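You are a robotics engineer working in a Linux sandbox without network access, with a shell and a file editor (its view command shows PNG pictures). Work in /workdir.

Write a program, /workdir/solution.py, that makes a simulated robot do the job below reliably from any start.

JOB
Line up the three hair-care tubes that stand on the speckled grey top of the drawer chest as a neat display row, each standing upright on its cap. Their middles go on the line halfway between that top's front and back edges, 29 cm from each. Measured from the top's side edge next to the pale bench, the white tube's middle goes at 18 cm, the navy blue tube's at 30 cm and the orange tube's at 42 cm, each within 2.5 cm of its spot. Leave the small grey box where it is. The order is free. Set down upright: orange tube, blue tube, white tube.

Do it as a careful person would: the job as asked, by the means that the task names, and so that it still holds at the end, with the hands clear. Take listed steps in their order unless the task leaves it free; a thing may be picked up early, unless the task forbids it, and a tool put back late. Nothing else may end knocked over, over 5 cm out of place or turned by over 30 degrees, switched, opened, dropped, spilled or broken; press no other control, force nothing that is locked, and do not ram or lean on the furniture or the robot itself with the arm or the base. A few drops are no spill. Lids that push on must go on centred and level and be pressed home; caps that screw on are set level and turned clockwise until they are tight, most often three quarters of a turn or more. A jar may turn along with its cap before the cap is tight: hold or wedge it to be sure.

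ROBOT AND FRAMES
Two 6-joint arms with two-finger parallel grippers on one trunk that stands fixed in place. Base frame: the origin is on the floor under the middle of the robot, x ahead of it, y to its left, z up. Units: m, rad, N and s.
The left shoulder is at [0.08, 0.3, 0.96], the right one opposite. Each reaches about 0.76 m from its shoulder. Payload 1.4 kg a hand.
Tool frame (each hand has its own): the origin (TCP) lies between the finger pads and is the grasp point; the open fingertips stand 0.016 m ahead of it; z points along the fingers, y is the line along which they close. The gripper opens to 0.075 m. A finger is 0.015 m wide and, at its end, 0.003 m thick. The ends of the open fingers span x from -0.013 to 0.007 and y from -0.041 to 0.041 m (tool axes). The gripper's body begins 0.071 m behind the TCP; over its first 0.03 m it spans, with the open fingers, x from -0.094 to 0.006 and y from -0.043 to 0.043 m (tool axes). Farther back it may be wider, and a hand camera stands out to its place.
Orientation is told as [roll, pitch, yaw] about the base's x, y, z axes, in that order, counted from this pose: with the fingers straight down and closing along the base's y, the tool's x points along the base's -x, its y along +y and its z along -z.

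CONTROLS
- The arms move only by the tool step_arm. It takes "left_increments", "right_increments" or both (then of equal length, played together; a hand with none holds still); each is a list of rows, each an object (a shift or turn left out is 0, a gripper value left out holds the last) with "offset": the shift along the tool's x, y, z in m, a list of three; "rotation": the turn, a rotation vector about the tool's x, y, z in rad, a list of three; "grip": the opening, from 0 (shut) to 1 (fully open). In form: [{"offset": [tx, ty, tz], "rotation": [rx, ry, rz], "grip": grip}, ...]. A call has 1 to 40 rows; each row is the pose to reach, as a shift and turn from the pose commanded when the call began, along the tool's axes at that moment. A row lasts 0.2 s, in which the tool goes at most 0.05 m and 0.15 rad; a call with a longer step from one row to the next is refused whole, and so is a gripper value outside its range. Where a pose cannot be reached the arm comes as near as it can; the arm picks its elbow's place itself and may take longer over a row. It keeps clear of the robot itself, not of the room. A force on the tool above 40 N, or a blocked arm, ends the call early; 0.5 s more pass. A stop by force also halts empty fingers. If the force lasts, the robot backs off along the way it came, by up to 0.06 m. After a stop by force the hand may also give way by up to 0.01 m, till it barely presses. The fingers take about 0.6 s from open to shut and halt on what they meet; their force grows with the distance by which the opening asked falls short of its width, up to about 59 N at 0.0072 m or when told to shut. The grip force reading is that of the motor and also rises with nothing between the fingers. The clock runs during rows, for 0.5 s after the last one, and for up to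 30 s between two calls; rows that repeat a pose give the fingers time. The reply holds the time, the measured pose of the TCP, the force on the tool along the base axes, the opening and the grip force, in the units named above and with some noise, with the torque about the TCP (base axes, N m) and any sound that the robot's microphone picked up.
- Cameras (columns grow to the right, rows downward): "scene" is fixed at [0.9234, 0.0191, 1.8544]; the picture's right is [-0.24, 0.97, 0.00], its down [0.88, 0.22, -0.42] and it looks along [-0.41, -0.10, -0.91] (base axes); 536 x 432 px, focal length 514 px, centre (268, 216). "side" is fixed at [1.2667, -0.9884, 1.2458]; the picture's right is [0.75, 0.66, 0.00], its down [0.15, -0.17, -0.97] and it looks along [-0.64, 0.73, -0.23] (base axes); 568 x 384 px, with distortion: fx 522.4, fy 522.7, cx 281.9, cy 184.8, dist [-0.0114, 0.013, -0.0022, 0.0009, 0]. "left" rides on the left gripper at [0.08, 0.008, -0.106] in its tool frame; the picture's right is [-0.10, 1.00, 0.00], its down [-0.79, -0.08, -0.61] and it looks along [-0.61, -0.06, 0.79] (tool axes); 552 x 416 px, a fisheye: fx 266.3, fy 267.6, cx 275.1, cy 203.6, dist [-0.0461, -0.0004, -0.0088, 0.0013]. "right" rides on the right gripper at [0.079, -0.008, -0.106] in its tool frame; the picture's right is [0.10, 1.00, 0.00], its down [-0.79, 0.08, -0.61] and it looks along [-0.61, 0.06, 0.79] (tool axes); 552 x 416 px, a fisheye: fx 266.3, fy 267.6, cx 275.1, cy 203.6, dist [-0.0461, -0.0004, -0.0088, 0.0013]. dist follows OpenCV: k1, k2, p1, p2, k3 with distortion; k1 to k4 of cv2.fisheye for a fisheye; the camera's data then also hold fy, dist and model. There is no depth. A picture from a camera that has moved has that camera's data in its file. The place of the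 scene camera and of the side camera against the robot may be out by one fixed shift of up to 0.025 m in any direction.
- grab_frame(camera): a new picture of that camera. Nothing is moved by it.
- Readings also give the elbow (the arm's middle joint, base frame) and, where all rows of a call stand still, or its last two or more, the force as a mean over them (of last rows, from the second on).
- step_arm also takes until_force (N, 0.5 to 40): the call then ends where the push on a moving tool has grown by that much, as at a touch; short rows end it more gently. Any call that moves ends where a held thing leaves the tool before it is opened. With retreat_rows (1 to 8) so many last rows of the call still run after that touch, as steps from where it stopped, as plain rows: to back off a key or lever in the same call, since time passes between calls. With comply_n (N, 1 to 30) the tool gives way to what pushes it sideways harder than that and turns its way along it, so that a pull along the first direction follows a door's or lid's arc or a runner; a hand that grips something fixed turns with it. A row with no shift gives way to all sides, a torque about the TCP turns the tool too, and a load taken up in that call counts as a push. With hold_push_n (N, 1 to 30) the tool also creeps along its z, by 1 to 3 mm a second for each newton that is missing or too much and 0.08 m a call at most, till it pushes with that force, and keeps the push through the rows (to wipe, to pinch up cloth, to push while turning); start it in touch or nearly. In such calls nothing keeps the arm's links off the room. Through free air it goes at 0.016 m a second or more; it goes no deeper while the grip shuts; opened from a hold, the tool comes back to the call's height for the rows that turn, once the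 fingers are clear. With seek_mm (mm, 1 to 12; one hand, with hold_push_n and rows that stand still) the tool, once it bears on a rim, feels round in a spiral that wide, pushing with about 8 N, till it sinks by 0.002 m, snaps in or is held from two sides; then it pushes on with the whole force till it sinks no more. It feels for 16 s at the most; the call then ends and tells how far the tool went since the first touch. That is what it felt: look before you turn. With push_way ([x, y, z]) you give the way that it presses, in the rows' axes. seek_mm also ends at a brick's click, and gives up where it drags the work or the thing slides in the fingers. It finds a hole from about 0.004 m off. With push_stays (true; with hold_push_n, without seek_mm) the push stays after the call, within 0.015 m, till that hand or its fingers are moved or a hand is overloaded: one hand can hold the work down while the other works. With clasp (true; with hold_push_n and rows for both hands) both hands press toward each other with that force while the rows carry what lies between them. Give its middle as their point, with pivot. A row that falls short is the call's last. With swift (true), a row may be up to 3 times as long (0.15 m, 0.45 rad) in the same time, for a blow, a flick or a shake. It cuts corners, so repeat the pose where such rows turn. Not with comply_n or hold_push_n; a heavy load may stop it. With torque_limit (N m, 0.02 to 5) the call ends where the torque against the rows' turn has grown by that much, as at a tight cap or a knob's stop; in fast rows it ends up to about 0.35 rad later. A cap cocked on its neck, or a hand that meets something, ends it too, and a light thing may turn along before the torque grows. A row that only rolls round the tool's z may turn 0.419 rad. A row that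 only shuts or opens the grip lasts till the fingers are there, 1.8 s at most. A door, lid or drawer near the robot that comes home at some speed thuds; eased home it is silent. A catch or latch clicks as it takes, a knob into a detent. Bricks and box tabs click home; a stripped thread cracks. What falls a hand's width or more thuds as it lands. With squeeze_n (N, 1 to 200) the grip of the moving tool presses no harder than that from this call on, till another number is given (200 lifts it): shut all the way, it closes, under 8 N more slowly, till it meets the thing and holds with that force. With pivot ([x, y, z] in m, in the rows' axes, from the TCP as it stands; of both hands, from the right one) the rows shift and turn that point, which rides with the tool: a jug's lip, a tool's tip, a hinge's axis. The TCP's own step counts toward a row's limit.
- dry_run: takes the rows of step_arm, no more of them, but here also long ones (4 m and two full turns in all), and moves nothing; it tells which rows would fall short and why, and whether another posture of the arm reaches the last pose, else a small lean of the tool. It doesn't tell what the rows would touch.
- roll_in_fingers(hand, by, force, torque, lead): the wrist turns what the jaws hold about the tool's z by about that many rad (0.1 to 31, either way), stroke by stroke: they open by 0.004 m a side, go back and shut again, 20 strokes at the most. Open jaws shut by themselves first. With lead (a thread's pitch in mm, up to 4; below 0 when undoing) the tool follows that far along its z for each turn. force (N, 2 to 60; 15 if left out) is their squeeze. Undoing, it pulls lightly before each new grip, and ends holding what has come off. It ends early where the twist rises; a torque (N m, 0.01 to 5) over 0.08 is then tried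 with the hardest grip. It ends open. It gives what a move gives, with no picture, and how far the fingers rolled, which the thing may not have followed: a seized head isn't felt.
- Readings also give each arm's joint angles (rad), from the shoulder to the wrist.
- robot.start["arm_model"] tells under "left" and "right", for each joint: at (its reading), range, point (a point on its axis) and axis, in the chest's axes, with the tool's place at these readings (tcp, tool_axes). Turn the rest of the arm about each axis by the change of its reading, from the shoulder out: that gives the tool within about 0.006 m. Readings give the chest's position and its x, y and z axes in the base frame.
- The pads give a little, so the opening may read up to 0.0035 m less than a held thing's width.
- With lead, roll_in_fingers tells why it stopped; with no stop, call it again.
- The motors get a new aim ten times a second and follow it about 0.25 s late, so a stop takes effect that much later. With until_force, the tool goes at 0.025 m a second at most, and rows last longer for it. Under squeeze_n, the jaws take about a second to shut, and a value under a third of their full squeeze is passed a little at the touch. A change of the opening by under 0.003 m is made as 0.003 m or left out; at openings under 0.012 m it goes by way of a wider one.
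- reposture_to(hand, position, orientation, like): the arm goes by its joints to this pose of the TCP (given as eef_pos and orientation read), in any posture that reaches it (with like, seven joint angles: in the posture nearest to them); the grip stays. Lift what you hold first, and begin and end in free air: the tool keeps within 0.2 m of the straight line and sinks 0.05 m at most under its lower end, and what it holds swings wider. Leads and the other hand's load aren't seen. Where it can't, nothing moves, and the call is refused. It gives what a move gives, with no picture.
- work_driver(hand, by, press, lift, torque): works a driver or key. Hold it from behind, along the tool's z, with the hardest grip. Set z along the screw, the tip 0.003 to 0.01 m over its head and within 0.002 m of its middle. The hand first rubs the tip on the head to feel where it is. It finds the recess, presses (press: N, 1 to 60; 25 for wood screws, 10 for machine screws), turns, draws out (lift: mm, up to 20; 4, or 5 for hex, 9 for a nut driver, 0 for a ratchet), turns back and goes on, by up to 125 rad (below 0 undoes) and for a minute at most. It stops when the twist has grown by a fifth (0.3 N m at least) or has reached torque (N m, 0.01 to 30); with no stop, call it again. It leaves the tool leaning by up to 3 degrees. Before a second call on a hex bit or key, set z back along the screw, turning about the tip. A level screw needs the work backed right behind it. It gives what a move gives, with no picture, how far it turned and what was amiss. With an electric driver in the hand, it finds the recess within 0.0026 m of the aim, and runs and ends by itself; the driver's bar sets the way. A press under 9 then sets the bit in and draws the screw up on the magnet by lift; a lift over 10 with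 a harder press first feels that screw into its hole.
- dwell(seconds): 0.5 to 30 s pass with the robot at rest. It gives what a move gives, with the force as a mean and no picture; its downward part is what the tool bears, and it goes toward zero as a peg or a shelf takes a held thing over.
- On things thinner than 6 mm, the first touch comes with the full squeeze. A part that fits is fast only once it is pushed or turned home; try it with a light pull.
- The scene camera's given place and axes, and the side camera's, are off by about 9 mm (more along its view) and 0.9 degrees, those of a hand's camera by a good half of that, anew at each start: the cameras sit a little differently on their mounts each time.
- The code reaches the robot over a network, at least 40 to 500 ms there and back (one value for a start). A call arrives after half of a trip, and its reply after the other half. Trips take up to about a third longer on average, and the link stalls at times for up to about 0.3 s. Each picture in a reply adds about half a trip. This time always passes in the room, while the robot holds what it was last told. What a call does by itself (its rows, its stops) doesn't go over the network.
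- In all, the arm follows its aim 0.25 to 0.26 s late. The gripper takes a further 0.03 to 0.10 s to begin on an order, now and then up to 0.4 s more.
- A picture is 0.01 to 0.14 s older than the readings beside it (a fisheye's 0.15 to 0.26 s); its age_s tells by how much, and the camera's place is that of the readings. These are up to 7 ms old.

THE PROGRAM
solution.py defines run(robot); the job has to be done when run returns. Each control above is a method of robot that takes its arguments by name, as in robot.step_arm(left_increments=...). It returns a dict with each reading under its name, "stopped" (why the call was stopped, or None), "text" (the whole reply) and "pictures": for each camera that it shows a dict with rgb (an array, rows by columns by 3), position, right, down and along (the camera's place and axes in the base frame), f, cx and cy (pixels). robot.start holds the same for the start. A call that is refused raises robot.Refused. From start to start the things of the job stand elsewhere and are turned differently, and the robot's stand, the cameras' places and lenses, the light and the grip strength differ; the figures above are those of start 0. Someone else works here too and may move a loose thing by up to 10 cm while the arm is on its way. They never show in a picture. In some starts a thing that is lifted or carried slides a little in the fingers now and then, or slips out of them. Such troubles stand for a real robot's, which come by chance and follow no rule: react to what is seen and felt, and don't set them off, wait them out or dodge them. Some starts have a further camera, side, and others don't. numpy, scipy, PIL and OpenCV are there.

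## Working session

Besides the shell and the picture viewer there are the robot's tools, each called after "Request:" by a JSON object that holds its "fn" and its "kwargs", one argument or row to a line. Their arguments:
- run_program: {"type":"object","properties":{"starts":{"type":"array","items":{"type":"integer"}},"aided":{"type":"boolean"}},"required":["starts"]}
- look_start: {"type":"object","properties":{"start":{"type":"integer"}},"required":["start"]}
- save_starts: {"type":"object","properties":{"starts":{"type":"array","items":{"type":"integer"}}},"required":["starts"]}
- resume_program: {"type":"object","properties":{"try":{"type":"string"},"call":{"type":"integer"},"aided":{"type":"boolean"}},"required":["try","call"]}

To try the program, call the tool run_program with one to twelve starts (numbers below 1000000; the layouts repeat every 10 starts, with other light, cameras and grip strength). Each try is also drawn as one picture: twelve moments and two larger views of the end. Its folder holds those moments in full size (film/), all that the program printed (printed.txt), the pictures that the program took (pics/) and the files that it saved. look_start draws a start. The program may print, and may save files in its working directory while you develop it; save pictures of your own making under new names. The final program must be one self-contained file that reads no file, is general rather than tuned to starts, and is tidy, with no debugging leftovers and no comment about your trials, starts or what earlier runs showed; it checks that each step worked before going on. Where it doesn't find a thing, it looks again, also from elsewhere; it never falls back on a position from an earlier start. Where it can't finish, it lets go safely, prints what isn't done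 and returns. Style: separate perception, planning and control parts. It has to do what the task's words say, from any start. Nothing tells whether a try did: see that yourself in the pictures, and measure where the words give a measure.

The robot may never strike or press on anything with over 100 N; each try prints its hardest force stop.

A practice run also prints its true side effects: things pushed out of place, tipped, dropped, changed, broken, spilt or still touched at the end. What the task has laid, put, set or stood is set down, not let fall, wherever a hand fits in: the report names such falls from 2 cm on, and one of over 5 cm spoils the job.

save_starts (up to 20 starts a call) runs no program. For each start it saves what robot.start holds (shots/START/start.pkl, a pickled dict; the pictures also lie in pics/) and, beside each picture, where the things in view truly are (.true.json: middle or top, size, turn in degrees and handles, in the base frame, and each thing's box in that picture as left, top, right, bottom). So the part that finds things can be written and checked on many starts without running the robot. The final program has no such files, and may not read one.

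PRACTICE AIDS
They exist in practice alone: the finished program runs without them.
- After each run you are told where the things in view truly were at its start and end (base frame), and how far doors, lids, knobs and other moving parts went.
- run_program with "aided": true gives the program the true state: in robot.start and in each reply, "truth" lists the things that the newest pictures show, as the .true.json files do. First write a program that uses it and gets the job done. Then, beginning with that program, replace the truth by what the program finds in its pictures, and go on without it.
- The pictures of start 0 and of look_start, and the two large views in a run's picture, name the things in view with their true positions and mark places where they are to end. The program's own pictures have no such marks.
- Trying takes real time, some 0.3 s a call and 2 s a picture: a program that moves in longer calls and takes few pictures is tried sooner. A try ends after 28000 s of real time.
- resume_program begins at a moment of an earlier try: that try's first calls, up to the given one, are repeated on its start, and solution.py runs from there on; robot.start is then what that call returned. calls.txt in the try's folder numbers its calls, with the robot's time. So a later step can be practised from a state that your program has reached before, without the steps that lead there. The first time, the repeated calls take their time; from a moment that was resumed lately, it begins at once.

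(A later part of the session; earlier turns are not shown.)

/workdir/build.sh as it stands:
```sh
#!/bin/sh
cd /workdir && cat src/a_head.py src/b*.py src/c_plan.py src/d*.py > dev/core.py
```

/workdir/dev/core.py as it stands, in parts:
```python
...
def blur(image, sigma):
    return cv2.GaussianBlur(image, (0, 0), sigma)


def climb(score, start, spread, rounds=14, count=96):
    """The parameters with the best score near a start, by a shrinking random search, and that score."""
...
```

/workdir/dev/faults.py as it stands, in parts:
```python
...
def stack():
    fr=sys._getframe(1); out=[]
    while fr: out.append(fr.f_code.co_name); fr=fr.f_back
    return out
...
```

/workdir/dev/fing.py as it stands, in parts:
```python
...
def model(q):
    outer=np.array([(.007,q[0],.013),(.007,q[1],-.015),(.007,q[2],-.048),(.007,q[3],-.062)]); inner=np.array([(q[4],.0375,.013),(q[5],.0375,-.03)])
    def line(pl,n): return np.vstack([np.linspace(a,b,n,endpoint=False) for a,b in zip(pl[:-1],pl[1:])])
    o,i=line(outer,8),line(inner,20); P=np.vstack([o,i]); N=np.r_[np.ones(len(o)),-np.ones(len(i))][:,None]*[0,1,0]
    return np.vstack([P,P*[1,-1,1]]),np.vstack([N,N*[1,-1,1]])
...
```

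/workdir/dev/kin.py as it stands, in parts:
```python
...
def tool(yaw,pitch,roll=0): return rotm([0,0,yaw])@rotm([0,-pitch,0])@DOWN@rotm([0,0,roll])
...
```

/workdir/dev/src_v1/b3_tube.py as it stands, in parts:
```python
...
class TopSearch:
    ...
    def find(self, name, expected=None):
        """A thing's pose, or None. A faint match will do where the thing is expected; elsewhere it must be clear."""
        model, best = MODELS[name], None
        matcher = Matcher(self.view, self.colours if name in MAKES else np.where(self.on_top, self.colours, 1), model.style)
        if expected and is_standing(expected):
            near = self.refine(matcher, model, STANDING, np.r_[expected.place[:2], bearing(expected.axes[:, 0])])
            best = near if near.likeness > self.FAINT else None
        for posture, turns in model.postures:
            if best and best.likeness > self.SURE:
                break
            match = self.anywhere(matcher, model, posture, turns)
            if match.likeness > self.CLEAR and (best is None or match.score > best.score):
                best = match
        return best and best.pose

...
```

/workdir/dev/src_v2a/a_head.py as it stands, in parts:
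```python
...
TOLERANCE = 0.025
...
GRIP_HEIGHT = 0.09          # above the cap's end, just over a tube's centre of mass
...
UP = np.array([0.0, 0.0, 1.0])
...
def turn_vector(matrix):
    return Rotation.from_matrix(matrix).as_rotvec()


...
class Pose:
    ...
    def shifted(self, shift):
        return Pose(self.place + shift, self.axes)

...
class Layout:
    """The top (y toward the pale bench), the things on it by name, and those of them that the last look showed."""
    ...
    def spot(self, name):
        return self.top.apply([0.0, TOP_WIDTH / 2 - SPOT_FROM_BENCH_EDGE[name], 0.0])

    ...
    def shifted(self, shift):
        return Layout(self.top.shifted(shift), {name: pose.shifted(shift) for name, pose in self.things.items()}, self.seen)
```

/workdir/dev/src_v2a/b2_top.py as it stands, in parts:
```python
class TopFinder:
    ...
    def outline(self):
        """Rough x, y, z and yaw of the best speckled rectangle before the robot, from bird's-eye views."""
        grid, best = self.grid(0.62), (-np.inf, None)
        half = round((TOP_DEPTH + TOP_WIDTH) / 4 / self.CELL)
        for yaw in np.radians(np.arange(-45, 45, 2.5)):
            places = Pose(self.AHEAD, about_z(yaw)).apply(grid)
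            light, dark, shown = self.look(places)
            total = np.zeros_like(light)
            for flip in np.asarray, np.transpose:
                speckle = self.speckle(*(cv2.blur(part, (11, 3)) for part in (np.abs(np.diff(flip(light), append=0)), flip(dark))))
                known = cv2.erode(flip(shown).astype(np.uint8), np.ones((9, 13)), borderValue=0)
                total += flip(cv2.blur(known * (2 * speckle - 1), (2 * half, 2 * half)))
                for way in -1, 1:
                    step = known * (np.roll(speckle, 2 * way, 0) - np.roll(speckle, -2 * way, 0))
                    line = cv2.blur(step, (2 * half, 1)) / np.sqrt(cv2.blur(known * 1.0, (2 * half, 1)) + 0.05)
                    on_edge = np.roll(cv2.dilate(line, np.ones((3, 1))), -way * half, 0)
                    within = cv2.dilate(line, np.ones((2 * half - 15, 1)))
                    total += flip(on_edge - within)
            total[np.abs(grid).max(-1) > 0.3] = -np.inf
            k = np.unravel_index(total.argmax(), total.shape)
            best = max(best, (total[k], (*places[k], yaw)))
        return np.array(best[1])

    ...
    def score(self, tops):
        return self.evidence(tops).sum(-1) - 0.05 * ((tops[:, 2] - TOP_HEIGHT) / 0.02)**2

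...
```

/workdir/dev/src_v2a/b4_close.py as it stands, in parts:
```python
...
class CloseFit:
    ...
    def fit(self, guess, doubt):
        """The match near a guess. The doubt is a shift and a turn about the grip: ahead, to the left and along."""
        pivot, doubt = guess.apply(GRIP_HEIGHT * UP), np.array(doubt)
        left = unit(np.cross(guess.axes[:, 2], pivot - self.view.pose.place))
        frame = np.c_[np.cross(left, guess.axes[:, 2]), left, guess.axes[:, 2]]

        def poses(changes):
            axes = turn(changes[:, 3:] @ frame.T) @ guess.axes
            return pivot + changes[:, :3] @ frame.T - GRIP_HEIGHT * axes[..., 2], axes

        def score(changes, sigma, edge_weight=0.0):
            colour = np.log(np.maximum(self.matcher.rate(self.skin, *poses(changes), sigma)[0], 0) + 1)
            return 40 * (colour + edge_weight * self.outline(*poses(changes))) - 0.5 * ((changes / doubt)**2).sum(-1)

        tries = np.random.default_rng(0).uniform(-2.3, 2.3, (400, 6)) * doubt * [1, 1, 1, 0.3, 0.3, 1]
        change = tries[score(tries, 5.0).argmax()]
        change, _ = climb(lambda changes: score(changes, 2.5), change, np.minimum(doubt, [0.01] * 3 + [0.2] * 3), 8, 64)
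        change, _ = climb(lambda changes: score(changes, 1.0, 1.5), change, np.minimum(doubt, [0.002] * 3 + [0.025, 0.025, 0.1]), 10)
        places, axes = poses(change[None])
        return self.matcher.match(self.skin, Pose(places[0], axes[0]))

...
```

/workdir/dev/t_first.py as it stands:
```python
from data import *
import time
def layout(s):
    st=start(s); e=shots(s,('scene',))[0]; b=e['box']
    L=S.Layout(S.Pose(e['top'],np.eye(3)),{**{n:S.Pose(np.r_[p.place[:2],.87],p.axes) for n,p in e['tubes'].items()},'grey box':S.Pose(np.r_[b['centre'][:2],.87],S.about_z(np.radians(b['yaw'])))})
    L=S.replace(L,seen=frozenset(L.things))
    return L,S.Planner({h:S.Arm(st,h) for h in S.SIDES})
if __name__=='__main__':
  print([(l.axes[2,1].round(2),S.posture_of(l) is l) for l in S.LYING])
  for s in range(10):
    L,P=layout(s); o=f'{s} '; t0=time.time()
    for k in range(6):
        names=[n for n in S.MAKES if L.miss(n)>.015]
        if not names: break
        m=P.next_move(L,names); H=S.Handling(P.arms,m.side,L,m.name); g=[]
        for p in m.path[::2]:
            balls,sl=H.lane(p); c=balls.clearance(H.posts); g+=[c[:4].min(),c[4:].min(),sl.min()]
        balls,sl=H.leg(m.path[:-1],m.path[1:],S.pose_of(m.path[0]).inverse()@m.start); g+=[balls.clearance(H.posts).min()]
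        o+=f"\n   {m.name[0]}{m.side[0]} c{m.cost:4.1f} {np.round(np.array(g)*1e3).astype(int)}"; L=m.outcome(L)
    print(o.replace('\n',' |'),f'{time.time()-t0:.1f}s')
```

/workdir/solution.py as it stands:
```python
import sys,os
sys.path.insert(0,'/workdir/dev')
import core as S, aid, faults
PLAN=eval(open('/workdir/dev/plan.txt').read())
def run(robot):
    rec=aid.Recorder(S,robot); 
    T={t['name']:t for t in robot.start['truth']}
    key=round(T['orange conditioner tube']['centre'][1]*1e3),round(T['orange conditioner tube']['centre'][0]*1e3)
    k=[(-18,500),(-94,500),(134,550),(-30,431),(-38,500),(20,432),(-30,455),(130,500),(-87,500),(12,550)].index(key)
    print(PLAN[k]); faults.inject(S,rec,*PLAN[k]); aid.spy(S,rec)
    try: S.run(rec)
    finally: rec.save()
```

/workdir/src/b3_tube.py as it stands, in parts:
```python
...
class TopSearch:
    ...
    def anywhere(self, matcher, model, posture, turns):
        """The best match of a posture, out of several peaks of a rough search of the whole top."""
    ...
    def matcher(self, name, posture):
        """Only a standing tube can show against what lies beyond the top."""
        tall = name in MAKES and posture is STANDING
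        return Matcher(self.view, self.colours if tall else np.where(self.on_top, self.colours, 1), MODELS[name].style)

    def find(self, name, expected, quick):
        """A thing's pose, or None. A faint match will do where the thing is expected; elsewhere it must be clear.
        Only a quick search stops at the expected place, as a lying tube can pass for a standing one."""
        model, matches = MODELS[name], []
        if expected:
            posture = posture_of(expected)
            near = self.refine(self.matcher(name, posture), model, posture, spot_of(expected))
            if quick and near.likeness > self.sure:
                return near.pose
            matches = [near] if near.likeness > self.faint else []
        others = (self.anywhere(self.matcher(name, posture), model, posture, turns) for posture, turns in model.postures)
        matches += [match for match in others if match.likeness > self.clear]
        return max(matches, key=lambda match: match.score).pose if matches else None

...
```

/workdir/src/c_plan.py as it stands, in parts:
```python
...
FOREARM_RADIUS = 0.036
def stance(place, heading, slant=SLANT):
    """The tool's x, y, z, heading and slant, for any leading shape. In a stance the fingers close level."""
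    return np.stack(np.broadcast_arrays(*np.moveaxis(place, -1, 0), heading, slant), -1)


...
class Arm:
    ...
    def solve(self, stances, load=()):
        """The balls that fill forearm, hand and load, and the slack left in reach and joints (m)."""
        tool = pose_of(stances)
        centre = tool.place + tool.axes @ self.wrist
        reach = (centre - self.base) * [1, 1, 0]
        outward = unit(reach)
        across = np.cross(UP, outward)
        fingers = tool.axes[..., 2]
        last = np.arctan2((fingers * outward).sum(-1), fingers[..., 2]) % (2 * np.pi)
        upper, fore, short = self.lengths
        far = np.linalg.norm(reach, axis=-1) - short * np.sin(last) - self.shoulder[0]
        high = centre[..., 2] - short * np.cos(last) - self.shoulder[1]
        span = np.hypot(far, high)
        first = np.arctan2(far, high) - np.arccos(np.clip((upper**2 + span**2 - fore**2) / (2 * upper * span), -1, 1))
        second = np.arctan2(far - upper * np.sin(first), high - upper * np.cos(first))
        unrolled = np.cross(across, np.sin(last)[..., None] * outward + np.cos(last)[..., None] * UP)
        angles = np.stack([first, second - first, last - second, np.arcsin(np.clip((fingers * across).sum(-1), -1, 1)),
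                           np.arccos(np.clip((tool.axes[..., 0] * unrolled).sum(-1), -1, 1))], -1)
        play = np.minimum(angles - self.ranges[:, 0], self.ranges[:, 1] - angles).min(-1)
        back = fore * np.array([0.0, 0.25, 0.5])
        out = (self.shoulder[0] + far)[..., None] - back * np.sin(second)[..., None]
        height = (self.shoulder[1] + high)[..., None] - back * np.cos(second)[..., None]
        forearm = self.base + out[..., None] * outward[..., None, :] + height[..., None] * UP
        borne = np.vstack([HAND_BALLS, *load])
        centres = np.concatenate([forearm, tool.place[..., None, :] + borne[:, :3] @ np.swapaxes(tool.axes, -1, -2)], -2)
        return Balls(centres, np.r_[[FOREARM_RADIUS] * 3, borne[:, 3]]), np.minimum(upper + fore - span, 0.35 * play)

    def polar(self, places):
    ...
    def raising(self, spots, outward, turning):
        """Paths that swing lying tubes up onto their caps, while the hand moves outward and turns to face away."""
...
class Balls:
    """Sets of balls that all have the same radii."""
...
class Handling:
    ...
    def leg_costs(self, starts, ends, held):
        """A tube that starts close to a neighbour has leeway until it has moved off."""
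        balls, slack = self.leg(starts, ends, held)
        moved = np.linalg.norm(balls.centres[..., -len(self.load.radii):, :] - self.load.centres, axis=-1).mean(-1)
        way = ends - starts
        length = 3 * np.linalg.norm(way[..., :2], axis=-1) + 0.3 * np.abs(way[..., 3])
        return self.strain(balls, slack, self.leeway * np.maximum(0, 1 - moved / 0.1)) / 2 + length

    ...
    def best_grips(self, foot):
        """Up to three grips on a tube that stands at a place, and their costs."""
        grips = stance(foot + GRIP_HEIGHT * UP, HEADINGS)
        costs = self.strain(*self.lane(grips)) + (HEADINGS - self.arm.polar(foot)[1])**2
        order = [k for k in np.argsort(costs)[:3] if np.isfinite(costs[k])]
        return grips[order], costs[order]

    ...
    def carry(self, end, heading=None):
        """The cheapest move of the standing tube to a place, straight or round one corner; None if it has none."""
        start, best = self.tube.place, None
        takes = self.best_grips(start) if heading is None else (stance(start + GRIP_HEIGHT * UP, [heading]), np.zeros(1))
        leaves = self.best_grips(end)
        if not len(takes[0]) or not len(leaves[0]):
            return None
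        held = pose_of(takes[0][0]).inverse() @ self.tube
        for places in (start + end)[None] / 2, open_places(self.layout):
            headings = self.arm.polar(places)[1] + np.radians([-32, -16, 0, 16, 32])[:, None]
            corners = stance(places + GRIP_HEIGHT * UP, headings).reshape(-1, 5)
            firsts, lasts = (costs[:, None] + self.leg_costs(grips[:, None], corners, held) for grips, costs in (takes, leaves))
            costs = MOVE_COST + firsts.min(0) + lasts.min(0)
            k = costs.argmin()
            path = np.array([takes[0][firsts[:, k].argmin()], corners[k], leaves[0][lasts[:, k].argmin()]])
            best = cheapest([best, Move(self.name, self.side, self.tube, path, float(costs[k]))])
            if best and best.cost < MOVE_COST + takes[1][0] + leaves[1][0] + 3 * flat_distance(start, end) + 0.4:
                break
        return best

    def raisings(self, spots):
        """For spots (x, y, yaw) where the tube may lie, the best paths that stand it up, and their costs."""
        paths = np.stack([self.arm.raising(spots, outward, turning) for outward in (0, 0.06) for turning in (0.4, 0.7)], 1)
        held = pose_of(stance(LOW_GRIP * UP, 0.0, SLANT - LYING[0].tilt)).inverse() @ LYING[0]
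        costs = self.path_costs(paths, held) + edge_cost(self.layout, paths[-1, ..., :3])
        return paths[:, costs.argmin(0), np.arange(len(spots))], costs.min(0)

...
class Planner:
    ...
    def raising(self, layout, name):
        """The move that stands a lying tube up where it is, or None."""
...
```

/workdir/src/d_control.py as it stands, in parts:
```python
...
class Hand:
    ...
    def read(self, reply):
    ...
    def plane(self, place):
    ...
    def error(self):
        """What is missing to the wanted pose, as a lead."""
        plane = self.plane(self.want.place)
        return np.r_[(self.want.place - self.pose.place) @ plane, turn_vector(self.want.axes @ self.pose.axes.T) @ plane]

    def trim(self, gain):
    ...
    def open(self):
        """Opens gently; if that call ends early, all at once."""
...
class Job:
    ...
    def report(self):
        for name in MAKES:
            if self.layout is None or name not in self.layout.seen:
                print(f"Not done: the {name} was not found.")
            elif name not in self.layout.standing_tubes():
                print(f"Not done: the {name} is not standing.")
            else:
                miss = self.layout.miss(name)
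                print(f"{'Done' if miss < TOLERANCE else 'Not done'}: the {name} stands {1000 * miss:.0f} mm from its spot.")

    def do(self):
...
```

```bash
cd /workdir; python - <<'EOF'
def sub(p,old,new):
    s=open(p).read(); assert s.count(old)==1,(p,old,s.count(old)); open(p,'w').write(s.replace(old,new))
sub('src/a_head.py','''        return Layout(self.top.shifted(shift), {name: pose.shifted(shift) for name, pose in self.things.items()}, self.seen)''',
'''        things = {name: pose.shifted(shift) for name, pose in self.things.items()}
        return Layout(self.top.shifted(shift), things, self.seen)''')
sub('src/b2_top.py','''                speckle = self.speckle(*(cv2.blur(part, (11, 3)) for part in (np.abs(np.diff(flip(light), append=0)), flip(dark))))
''','''                change = np.abs(np.diff(flip(light), append=0))
                speckle = self.speckle(cv2.blur(change, (11, 3)), cv2.blur(flip(dark), (11, 3)))
''')
sub('src/b3_tube.py','''        others = (self.anywhere(self.matcher(name, posture), model, posture, turns) for posture, turns in model.postures)
        matches += [match for match in others if match.likeness > self.clear]
''','''        for posture, turns in model.postures:
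            match = self.anywhere(self.matcher(name, posture), model, posture, turns)
            matches += [match] if match.likeness > self.clear else []
''')
sub('src/b4_close.py','''        change, _ = climb(lambda changes: score(changes, 2.5), change, np.minimum(doubt, [0.01] * 3 + [0.2] * 3), 8, 64)
        change, _ = climb(lambda changes: score(changes, 1.0, 1.5), change, np.minimum(doubt, [0.002] * 3 + [0.025, 0.025, 0.1]), 10)
''','''        rough, fine = np.minimum(doubt, [[0.01] * 3 + [0.2] * 3, [0.002] * 3 + [0.025, 0.025, 0.1]])
        change, _ = climb(lambda changes: score(changes, 2.5), change, rough, rounds=8, count=64)
        change, _ = climb(lambda changes: score(changes, 1.0, 1.5), change, fine, rounds=10)
''')
sub('src/c_plan.py','''        centres = np.concatenate([forearm, tool.place[..., None, :] + borne[:, :3] @ np.swapaxes(tool.axes, -1, -2)], -2)
        return Balls(centres, np.r_[[FOREARM_RADIUS] * 3, borne[:, 3]]), np.minimum(upper + fore - span, 0.35 * play)
''','''        hand = tool.place[..., None, :] + borne[:, :3] @ np.swapaxes(tool.axes, -1, -2)
        balls = Balls(np.concatenate([forearm, hand], -2), np.r_[[FOREARM_RADIUS] * 3, borne[:, 3]])
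        return balls, np.minimum(upper + fore - span, 0.35 * play)
''')
sub('src/c_plan.py','''        takes = self.best_grips(start) if heading is None else (stance(start + GRIP_HEIGHT * UP, [heading]), np.zeros(1))
        leaves = self.best_grips(end)
''','''        takes, leaves = self.best_grips(start), self.best_grips(end)
        if heading is not None:
            takes = stance(start + GRIP_HEIGHT * UP, [heading]), np.zeros(1)
''')
sub('src/c_plan.py','''            firsts, lasts = (costs[:, None] + self.leg_costs(grips[:, None], corners, held) for grips, costs in (takes, leaves))
''','''            firsts, lasts = (costs[:, None] + self.leg_costs(grips[:, None], corners, held)
                             for grips, costs in (takes, leaves))
''')
sub('src/c_plan.py','''        paths = np.stack([self.arm.raising(spots, outward, turning) for outward in (0, 0.06) for turning in (0.4, 0.7)], 1)
''','''        paths = np.stack([self.arm.raising(spots, *way) for way in itertools.product((0, 0.06), (0.4, 0.7))], 1)
''')
sub('src/d_control.py','''        plane = self.plane(self.want.place)
        return np.r_[(self.want.place - self.pose.place) @ plane, turn_vector(self.want.axes @ self.pose.axes.T) @ plane]
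''','''        missing = [self.want.place - self.pose.place, turn_vector(self.want.axes @ self.pose.axes.T)]
        return (missing @ self.plane(self.want.place)).ravel()
''')
sub('src/d_control.py','''                print(f"{'Done' if miss < TOLERANCE else 'Not done'}: the {name} stands {1000 * miss:.0f} mm from its spot.")
''','''                verdict = "Done" if miss < TOLERANCE else "Not done"
                print(f"{verdict}: the {name} stands {1000 * miss:.0f} mm from its spot.")
''')
EOF
./build.sh; awk 'length>120{print FILENAME":"FNR": "length}' src/*.py; cd dev; python t_first.py | cut -c1-200; cd ..; cp dev/stub_faults.py solution.py
```

```text
[(np.float64(0.99), True), (np.float64(-0.99), True)]
0  |   ol c 7.4 [41 96 83 23 37 42 24] |   nl c 3.4 [149 149 143  40 129  72  40] |   wl c 4.2 [ 55 126  60  44 134  96  36] 2.3s
1  |   or c 4.6 [ 49  94 133  33  33  41  38] |   nl c 3.4 [153 165 127  44 141  56  44] |   wl c 4.4 [ 63  82  33  47 144  83  36] 2.7s
2  |   ol c 4.4 [ 41  96 128  51 101  79  34] |   wl c 3.9 [44 99 97 44 58 43 44] |   or c 3.6 [139 139 153 170 211  61 170] |   nl c 4.3 [ 91 156 135  36  81  41  36] 5.3s
3  |   or c 8.2 [ 37  66 150  59  63  32  22] |   nl c 3.7 [118 118 153  43 120  54  43] |   wl c 4.1 [ 72 105  85  45 143  83  39] 9.8s
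4  |   ol c 4.6 [41 96 72 31 36 39 34] |   nl c 3.4 [149 152 139  40 127  72  40] |   wl c 4.3 [ 65 108  50  44 134  96  36] 2.8s
5  |   ol c 5.2 [ 41  96 114  28  28  42  39] |   nl c 3.6 [ 97  97 138  40 119  72  40] |   wl c 4.1 [106 137 105  44 134  96  40] 3.3s
6  |   or c12.4 [ 37  66 145  31  60  35  17] |   nr c 4.8 [128 128  96  37  46  42  26] |   wl c 4.2 [ 60  98  72  49 134  58  37] |   or c 3.3 [ 84 175 117  48 110  71  48] 9.8s
7  |   ol c 4.3 [ 41  96 145  69  92  78  38] |   wl c 3.9 [ 83 131 114  40  54  71  54] |   nl c 4.2 [ 83 138 155  43  95  37  40] |   or c 3.6 [ 84  84 130  41 110  91  41] 8.6s
8  |   or c 3.8 [ 49  94 131  36  44  73  39] |   nl c 3.4 [117 163 129  40 125  72  40] |   wl c 4.5 [ 67  67  35  42 134  96  41] 2.5s
9  |   ol c 5.1 [41 96 82 31 36 27 34] |   nl c 3.4 [145 166 125  40 127  55  40] |   wl c 4.3 [ 66 143  48  44 123  75  43] 1.8s
```

Request:
{"fn": "run_program", "kwargs": {
  "starts": [10,11,12,13,14,15,16,17,18,19],
  "aided": true
}}

```text
start 10: the program ran to its end; ended at 195 s after 142 calls; force stops 0; side effects: none; picture: runs/029_start10/film.png
truly, at the start (base frame, m): orange conditioner tube middle [0.5, -0.018, 0.969], turned 110.0 degrees; supply chest worktop top [0.62, 0.02, 0.87], turned 90.0 degrees; navy hair mask tube middle [0.52, 0.112, 0.974], turned 60.0 degrees; white scalp cream tube middle [0.51, -0.158, 0.959], turned 130.0 degrees; scalp cream flip lid middle [0.51, -0.158, 0.873], turned to -0.0 degrees (shut 0.0, open 150.0); hair mask flip lid middle [0.52, 0.112, 0.873], turned to -0.0 degrees (shut 0.0, open 150.0); conditioner flip lid middle [0.5, -0.018, 0.873], turned to -0.0 degrees (shut 0.0, open 150.0)
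truly, at the end (base frame, m): orange conditioner tube middle [0.626, -0.101, 0.969], turned 85.0 degrees; supply chest worktop top [0.62, 0.02, 0.87], turned 90.0 degrees; navy hair mask tube middle [0.627, 0.02, 0.974], turned 60.0 degrees; white scalp cream tube middle [0.622, 0.144, 0.959], turned 147.0 degrees
truly, parts that move: scalp cream flip lid turns from 0 (shut) to 150 (open) degrees: -0 at the start, -0 to -0 on the way, -0 at the end; hair mask flip lid turns from 0 (shut) to 150 (open) degrees: -0 at the start, -0 to -0 on the way, -0 at the end; conditioner flip lid turns from 0 (shut) to 150 (open) degrees: -0 at the start, -0 to -0 on the way, -0 at the end; top supply chest drawer slides from 0 (shut) to 445 (open) mm: 0 at the start, 0 to 0 on the way, 0 at the end; second supply chest drawer slides from 0 (shut) to 445 (open) mm: 0 at the start, 0 to 0 on the way, 0 at the end
('drop', 2)
Setback: the left hand was stopped: made up by the harness.

start 11: the program ran to its end; ended at 255 s after 146 calls; force stops 0; side effects: none; picture: runs/029_start11/film.png
truly, at the start (base frame, m): orange conditioner tube middle [0.5, -0.094, 0.969], turned 110.0 degrees; supply chest worktop top [0.62, -0.03, 0.87], turned 90.0 degrees; navy hair mask tube middle [0.52, 0.036, 0.974], turned 60.0 degrees; white scalp cream tube middle [0.51, -0.234, 0.959], turned 130.0 degrees; scalp cream flip lid middle [0.51, -0.234, 0.873], turned to -0.0 degrees (shut 0.0, open 150.0); conditioner flip lid middle [0.5, -0.094, 0.873], turned to -0.0 degrees (shut 0.0, open 150.0); hair mask flip lid middle [0.52, 0.036, 0.873], turned to -0.0 degrees (shut 0.0, open 150.0)
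truly, at the end (base frame, m): orange conditioner tube middle [0.618, -0.147, 0.969], turned 75.0 degrees; supply chest worktop top [0.62, -0.03, 0.87], turned 90.0 degrees; navy hair mask tube middle [0.621, -0.03, 0.974], turned 61.0 degrees; white scalp cream tube middle [0.615, 0.093, 0.959], turned 146.0 degrees; conditioner flip lid middle [0.618, -0.147, 0.873], turned to -0.0 degrees (shut 0.0, open 150.0)
truly, parts that move: scalp cream flip lid turns from 0 (shut) to 150 (open) degrees: -0 at the start, -0 to -0 on the way, -0 at the end; conditioner flip lid turns from 0 (shut) to 150 (open) degrees: -0 at the start, -0 to -0 on the way, -0 at the end; hair mask flip lid turns from 0 (shut) to 150 (open) degrees: -0 at the start, -0 to -0 on the way, -0 at the end; top supply chest drawer slides from 0 (shut) to 445 (open) mm: 0 at the start, 0 to 0 on the way, 0 at the end; second supply chest drawer slides from 0 (shut) to 445 (open) mm: 0 at the start, 0 to 0 on the way, 0 at the end
('stop', 2)
Setback: the right hand was stopped: made up by the harness.

start 12: the program ran to its end; ended at 305 s after 184 calls; force stops 0; side effects: none; picture: runs/029_start12/film.png
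truly, at the start (base frame, m): orange conditioner tube middle [0.55, 0.134, 0.969], turned 110.0 degrees; supply chest worktop top [0.67, 0.02, 0.87], turned 90.0 degrees; navy hair mask tube middle [0.57, 0.264, 0.974], turned 60.0 degrees; white scalp cream tube middle [0.56, -0.006, 0.959], turned 130.0 degrees; hair mask flip lid middle [0.57, 0.264, 0.873], turned to -0.0 degrees (shut 0.0, open 150.0); conditioner flip lid middle [0.55, 0.134, 0.873], turned to -0.0 degrees (shut 0.0, open 150.0); scalp cream flip lid middle [0.56, -0.006, 0.873], turned to -0.0 degrees (shut 0.0, open 150.0)
truly, at the end (base frame, m): orange conditioner tube middle [0.669, -0.094, 0.969], turned 97.0 degrees; supply chest worktop top [0.67, 0.02, 0.87], turned 90.0 degrees; navy hair mask tube middle [0.676, 0.016, 0.974], turned 59.0 degrees; white scalp cream tube middle [0.671, 0.139, 0.959], turned 171.0 degrees
truly, parts that move: hair mask flip lid turns from 0 (shut) to 150 (open) degrees: -0 at the start, -0 to -0 on the way, -0 at the end; conditioner flip lid turns from 0 (shut) to 150 (open) degrees: -0 at the start, -0 to -0 on the way, -0 at the end; scalp cream flip lid turns from 0 (shut) to 150 (open) degrees: -0 at the start, -0 to -0 on the way, -0 at the end; top supply chest drawer slides from 0 (shut) to 445 (open) mm: 0 at the start, 0 to 0 on the way, 0 at the end; second supply chest drawer slides from 0 (shut) to 445 (open) mm: 0 at the start, 0 to 0 on the way, 0 at the end
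('moved_other', 2)
Setback: the white tube is not where it was.

start 13: the program ran to its end; ended at 229 s after 152 calls; force stops 0; side effects: none; picture: runs/029_start13/film.png
truly, at the start (base frame, m): orange conditioner tube middle [0.431, -0.03, 0.969], turned 110.0 degrees; supply chest worktop top [0.62, -0.03, 0.87], turned 90.0 degrees; navy hair mask tube middle [0.451, 0.1, 0.974], turned 60.0 degrees; white scalp cream tube middle [0.441, -0.17, 0.959], turned 130.0 degrees; scalp cream flip lid middle [0.441, -0.17, 0.873], turned to -0.0 degrees (shut 0.0, open 150.0); hair mask flip lid middle [0.451, 0.1, 0.873], turned to -0.0 degrees (shut 0.0, open 150.0); conditioner flip lid middle [0.431, -0.03, 0.873], turned to -0.0 degrees (shut 0.0, open 150.0)
truly, at the end (base frame, m): orange conditioner tube middle [0.623, -0.143, 0.969], turned 149.0 degrees; supply chest worktop top [0.62, -0.03, 0.87], turned 90.0 degrees; navy hair mask tube middle [0.627, -0.029, 0.974], turned 60.0 degrees; white scalp cream tube middle [0.618, 0.082, 0.959], turned 138.0 degrees
truly, parts that move: scalp cream flip lid turns from 0 (shut) to 150 (open) degrees: -0 at the start, -0 to -0 on the way, -0 at the end; hair mask flip lid turns from 0 (shut) to 150 (open) degrees: -0 at the start, -0 to -0 on the way, -0 at the end; conditioner flip lid turns from 0 (shut) to 150 (open) degrees: -0 at the start, -0 to -0 on the way, -0 at the end; top supply chest drawer slides from 0 (shut) to 445 (open) mm: 0 at the start, 0 to 0 on the way, 0 at the end; second supply chest drawer slides from 0 (shut) to 445 (open) mm: 0 at the start, 0 to 0 on the way, 0 at the end
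('drop', 1)
Setback: the right hand was stopped: made up by the harness.

start 14: the program ran to its end; ended at 229 s after 116 calls; force stops 0; side effects: none; picture: runs/029_start14/film.png
truly, at the start (base frame, m): orange conditioner tube middle [0.5, -0.038, 0.969], turned 110.0 degrees; supply chest worktop top [0.62, 0.02, 0.87], turned 90.0 degrees; navy hair mask tube middle [0.52, 0.092, 0.974], turned 60.0 degrees; white scalp cream tube middle [0.51, -0.178, 0.959], turned 130.0 degrees; scalp cream flip lid middle [0.51, -0.178, 0.873], turned to -0.0 degrees (shut 0.0, open 150.0); hair mask flip lid middle [0.52, 0.092, 0.873], turned to -0.0 degrees (shut 0.0, open 150.0); conditioner flip lid middle [0.5, -0.038, 0.873], turned to -0.0 degrees (shut 0.0, open 150.0)
truly, at the end (base frame, m): orange conditioner tube middle [0.616, -0.108, 0.969], turned 97.0 degrees; supply chest worktop top [0.62, 0.02, 0.87], turned 90.0 degrees; navy hair mask tube middle [0.621, 0.021, 0.974], turned 60.0 degrees; white scalp cream tube middle [0.627, 0.133, 0.959], turned 147.0 degrees
truly, parts that move: scalp cream flip lid turns from 0 (shut) to 150 (open) degrees: -0 at the start, -0 to -0 on the way, -0 at the end; hair mask flip lid turns from 0 (shut) to 150 (open) degrees: -0 at the start, -0 to -0 on the way, -0 at the end; conditioner flip lid turns from 0 (shut) to 150 (open) degrees: -0 at the start, -0 to -0 on the way, -0 at the end; top supply chest drawer slides from 0 (shut) to 445 (open) mm: 0 at the start, 0 to 0 on the way, 0 at the end; second supply chest drawer slides from 0 (shut) to 445 (open) mm: 0 at the start, 0 to 0 on the way, 0 at the end
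('moved', 1)
Setback: the orange tube is not where it was.

start 15: the program ran to its end; ended at 287 s after 151 calls; force stops 0; side effects: none; picture: runs/029_start15/film.png
truly, at the start (base frame, m): orange conditioner tube middle [0.432, 0.02, 0.969], turned 110.0 degrees; supply chest worktop top [0.62, 0.02, 0.87], turned 90.0 degrees; navy hair mask tube middle [0.452, 0.15, 0.974], turned 60.0 degrees; white scalp cream tube middle [0.442, -0.12, 0.959], turned 130.0 degrees; hair mask flip lid middle [0.452, 0.15, 0.873], turned to -0.0 degrees (shut 0.0, open 150.0); scalp cream flip lid middle [0.442, -0.12, 0.873], turned to -0.0 degrees (shut 0.0, open 150.0); conditioner flip lid middle [0.432, 0.02, 0.873], turned to -0.0 degrees (shut 0.0, open 150.0)
truly, at the end (base frame, m): orange conditioner tube middle [0.615, -0.11, 0.969], turned 148.0 degrees; supply chest worktop top [0.62, 0.02, 0.87], turned 90.0 degrees; navy hair mask tube middle [0.625, 0.022, 0.974], turned 60.0 degrees; white scalp cream tube middle [0.621, 0.142, 0.959], turned 146.0 degrees
truly, parts that move: hair mask flip lid turns from 0 (shut) to 150 (open) degrees: -0 at the start, -0 to -0 on the way, -0 at the end; scalp cream flip lid turns from 0 (shut) to 150 (open) degrees: -0 at the start, -0 to -0 on the way, -0 at the end; conditioner flip lid turns from 0 (shut) to 150 (open) degrees: -0 at the start, -0 to -0 on the way, -0 at the end; top supply chest drawer slides from 0 (shut) to 445 (open) mm: 0 at the start, 0 to 0 on the way, 0 at the end; second supply chest drawer slides from 0 (shut) to 445 (open) mm: 0 at the start, 0 to 0 on the way, 0 at the end
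('moved_late', 1)
Setback: the white tube is not where it was.

start 16: the program ran to its end; ended at 327 s after 219 calls; force stops 0; side effects: none; picture: runs/029_start16/film.png
truly, at the start (base frame, m): orange conditioner tube middle [0.455, -0.03, 0.969], turned 110.0 degrees; supply chest worktop top [0.67, -0.03, 0.87], turned 90.0 degrees; navy hair mask tube middle [0.475, 0.1, 0.974], turned 60.0 degrees; white scalp cream tube middle [0.465, -0.17, 0.959], turned 130.0 degrees; scalp cream flip lid middle [0.465, -0.17, 0.873], turned to -0.0 degrees (shut 0.0, open 150.0); hair mask flip lid middle [0.475, 0.1, 0.873], turned to -0.0 degrees (shut 0.0, open 150.0); conditioner flip lid middle [0.455, -0.03, 0.873], turned to -0.0 degrees (shut 0.0, open 150.0)
truly, at the end (base frame, m): orange conditioner tube middle [0.671, -0.15, 0.969], turned 170.0 degrees; supply chest worktop top [0.67, -0.03, 0.87], turned 90.0 degrees; navy hair mask tube middle [0.672, -0.034, 0.974], turned 31.0 degrees; white scalp cream tube middle [0.668, 0.083, 0.959], turned 115.0 degrees
truly, parts that move: scalp cream flip lid turns from 0 (shut) to 150 (open) degrees: -0 at the start, -0 to -0 on the way, -0 at the end; hair mask flip lid turns from 0 (shut) to 150 (open) degrees: -0 at the start, -0 to -0 on the way, -0 at the end; conditioner flip lid turns from 0 (shut) to 150 (open) degrees: -0 at the start, -0 to -0 on the way, -0 at the end; top supply chest drawer slides from 0 (shut) to 445 (open) mm: 0 at the start, 0 to 0 on the way, 0 at the end
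('stop', 2)
Setback: the right hand was stopped: made up by the harness.

start 17: the program ran to its end; ended at 391 s after 186 calls; force stops 0; side effects: none; picture: runs/029_start17/film.png
truly, at the start (base frame, m): orange conditioner tube middle [0.5, 0.13, 0.969], turned 110.0 degrees; supply chest worktop top [0.62, 0.02, 0.87], turned 90.0 degrees; navy hair mask tube middle [0.52, 0.26, 0.974], turned 60.0 degrees; white scalp cream tube middle [0.51, -0.01, 0.959], turned 130.0 degrees; hair mask flip lid middle [0.52, 0.26, 0.873], turned to -0.0 degrees (shut 0.0, open 150.0); conditioner flip lid middle [0.5, 0.13, 0.873], turned to -0.0 degrees (shut 0.0, open 150.0); scalp cream flip lid middle [0.51, -0.01, 0.873], turned to -0.0 degrees (shut 0.0, open 150.0)
truly, at the end (base frame, m): orange conditioner tube middle [0.615, -0.101, 0.969], turned 110.0 degrees; supply chest worktop top [0.62, 0.02, 0.87], turned 90.0 degrees; navy hair mask tube middle [0.625, 0.02, 0.974], turned 52.0 degrees; white scalp cream tube middle [0.604, 0.155, 0.959], turned 170.0 degrees; scalp cream flip lid middle [0.604, 0.155, 0.873], turned to -0.0 degrees (shut 0.0, open 150.0)
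truly, parts that move: hair mask flip lid turns from 0 (shut) to 150 (open) degrees: -0 at the start, -0 to -0 on the way, -0 at the end; conditioner flip lid turns from 0 (shut) to 150 (open) degrees: -0 at the start, -0 to -0 on the way, -0 at the end; scalp cream flip lid turns from 0 (shut) to 150 (open) degrees: -0 at the start, -0 to -0 on the way, -0 at the end; top supply chest drawer slides from 0 (shut) to 445 (open) mm: 0 at the start, 0 to 0 on the way, 0 at the end; second supply chest drawer slides from 0 (shut) to 445 (open) mm: 0 at the start, 0 to 0 on the way, 0 at the end
('hide_white', 1)

start 18: the program ran to its end; ended at 422 s after 200 calls; force stops 0; side effects: none; picture: runs/029_start18/film.png
truly, at the start (base frame, m): orange conditioner tube middle [0.5, -0.087, 0.969], turned 110.0 degrees; supply chest worktop top [0.62, 0.02, 0.87], turned 90.0 degrees; navy hair mask tube middle [0.52, 0.043, 0.974], turned 60.0 degrees; white scalp cream tube middle [0.51, -0.227, 0.959], turned 130.0 degrees; scalp cream flip lid middle [0.51, -0.227, 0.873], turned to -0.0 degrees (shut 0.0, open 150.0); conditioner flip lid middle [0.5, -0.087, 0.873], turned to -0.0 degrees (shut 0.0, open 150.0); hair mask flip lid middle [0.52, 0.043, 0.873], turned to -0.0 degrees (shut 0.0, open 150.0); top supply chest drawer middle [0.686, 0.02, 0.744], slid to 0.0 (shut 0.0, open 0.445)
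truly, at the end (base frame, m): orange conditioner tube middle [0.619, -0.096, 0.969], turned 95.0 degrees; supply chest worktop top [0.62, 0.02, 0.87], turned 90.0 degrees; navy hair mask tube middle [0.614, 0.018, 0.974], turned 85.0 degrees; white scalp cream tube middle [0.623, 0.147, 0.959], turned 147.0 degrees
truly, parts that move: scalp cream flip lid turns from 0 (shut) to 150 (open) degrees: -0 at the start, -0 to -0 on the way, -0 at the end; conditioner flip lid turns from 0 (shut) to 150 (open) degrees: -0 at the start, -0 to -0 on the way, -0 at the end; hair mask flip lid turns from 0 (shut) to 150 (open) degrees: -0 at the start, -0 to -0 on the way, -0 at the end; top supply chest drawer slides from 0 (shut) to 445 (open) mm: 0 at the start, 0 to 0 on the way, 0 at the end
('hide_navy', 1)

start 19: the program ran to its end; ended at 409 s after 203 calls; force stops 0; side effects: none; picture: runs/029_start19/film.png
truly, at the start (base frame, m): orange conditioner tube middle [0.55, 0.012, 0.969], turned 110.0 degrees; supply chest worktop top [0.67, 0.07, 0.87], turned 90.0 degrees; navy hair mask tube middle [0.57, 0.142, 0.974], turned 60.0 degrees; white scalp cream tube middle [0.56, -0.128, 0.959], turned 130.0 degrees; scalp cream flip lid middle [0.56, -0.128, 0.873], turned to -0.0 degrees (shut 0.0, open 150.0); hair mask flip lid middle [0.57, 0.142, 0.873], turned to -0.0 degrees (shut 0.0, open 150.0); conditioner flip lid middle [0.55, 0.012, 0.873], turned to -0.0 degrees (shut 0.0, open 150.0)
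truly, at the end (base frame, m): orange conditioner tube middle [0.666, -0.045, 0.969], turned 95.0 degrees; supply chest worktop top [0.67, 0.07, 0.87], turned 90.0 degrees; navy hair mask tube middle [0.672, 0.069, 0.974], turned 59.0 degrees; white scalp cream tube middle [0.676, 0.193, 0.959], turned 155.0 degrees
truly, parts that move: scalp cream flip lid turns from 0 (shut) to 150 (open) degrees: -0 at the start, -0 to -0 on the way, -0 at the end; hair mask flip lid turns from 0 (shut) to 150 (open) degrees: -0 at the start, -0 to -0 on the way, -0 at the end; conditioner flip lid turns from 0 (shut) to 150 (open) degrees: -0 at the start, -0 to -0 on the way, -0 at the end; top supply chest drawer slides from 0 (shut) to 445 (open) mm: 0 at the start, 0 to 0 on the way, 0 at the end; second supply chest drawer slides from 0 (shut) to 445 (open) mm: 0 at the start, 0 to 0 on the way, 0 at the end
('hide_orange', 1)
```

```bash
cd /workdir; ./build.sh; cp dev/core.py solution.py; cp dev/core.py dev/final_v2.py; cp -r src dev/src_v2; wc -l solution.py; grep -nE "open\(|pickle|truth|import " solution.py; grep -n "#" solution.py | grep -v "\-\-\-\-" | cut -c1-170
```

```text
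1469 solution.py
6:import itertools
7:from collections import Counter
8:from contextlib import suppress
9:from dataclasses import dataclass, replace
11:import cv2
12:import numpy as np
13:from scipy.spatial.transform import Rotation
1164:    def is_open(self):
1234:    def open(self):
1254:        self.open()
16:# The job and its things (m, rad, N)
24:GRIP_HEIGHT = 0.09          # above the cap's end, just over a tube's centre of mass
27:# Red, green and blue, each relative to the grey of the top.
59:# Geometry
139:# A thing's pose has its origin under its foot and z along its length; a tube's x runs along its crimp.
140:# A tube rests on its cap, or on either face with its crimp a little lower than its cap.
197:# Perception
437:# In shade, white is no brighter than the top: its faint hue has to count for more, and its brightness for less.
682:# Planning
685:SLANT = np.radians(70)      # of the fingers from straight down: keeps the hand's body behind a tube's crimp
686:LOW_GRIP = 0.024            # the tool's height over the top at a lying tube
687:FINGERS_CLEAR = 0.055       # backed off this far, the fingertips just pass a standing tube's crimp
688:LIFT = 0.015                # a tube is carried this low, so that it cannot fall far
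689:TRAVEL_HEIGHT = TOP_HEIGHT + 0.305      # the hand camera then clears the tallest tube
693:MARGINAL_COST = 30.0        # a move that costs more may no longer fit after the next look
695:# The open hand as balls in the tool frame: x, y, z, radius.
1107:# Control
1113:LAST_LOOK = 0.045           # short of the grip: the fingertips cannot touch the tube yet
1116:HEIGHT_ERROR = (-0.035, 0.065)      # between a tube's sighted and true height: the arm sags more than it reads
1119:# Leads are a shift and a turn in the arm's upright plane: outward, to the left, up.
1125:# How far a tube may be from its guessed pose: a shift and a turn, each ahead, to the left and along the tube.
1130:MAX_RIGHTING = 0.14         # of a tube that has tipped in the fingers: more would bring the camera down on the top
grep: warning: stray \ before -
grep: warning: stray \ before -
grep: warning: stray \ before -
```

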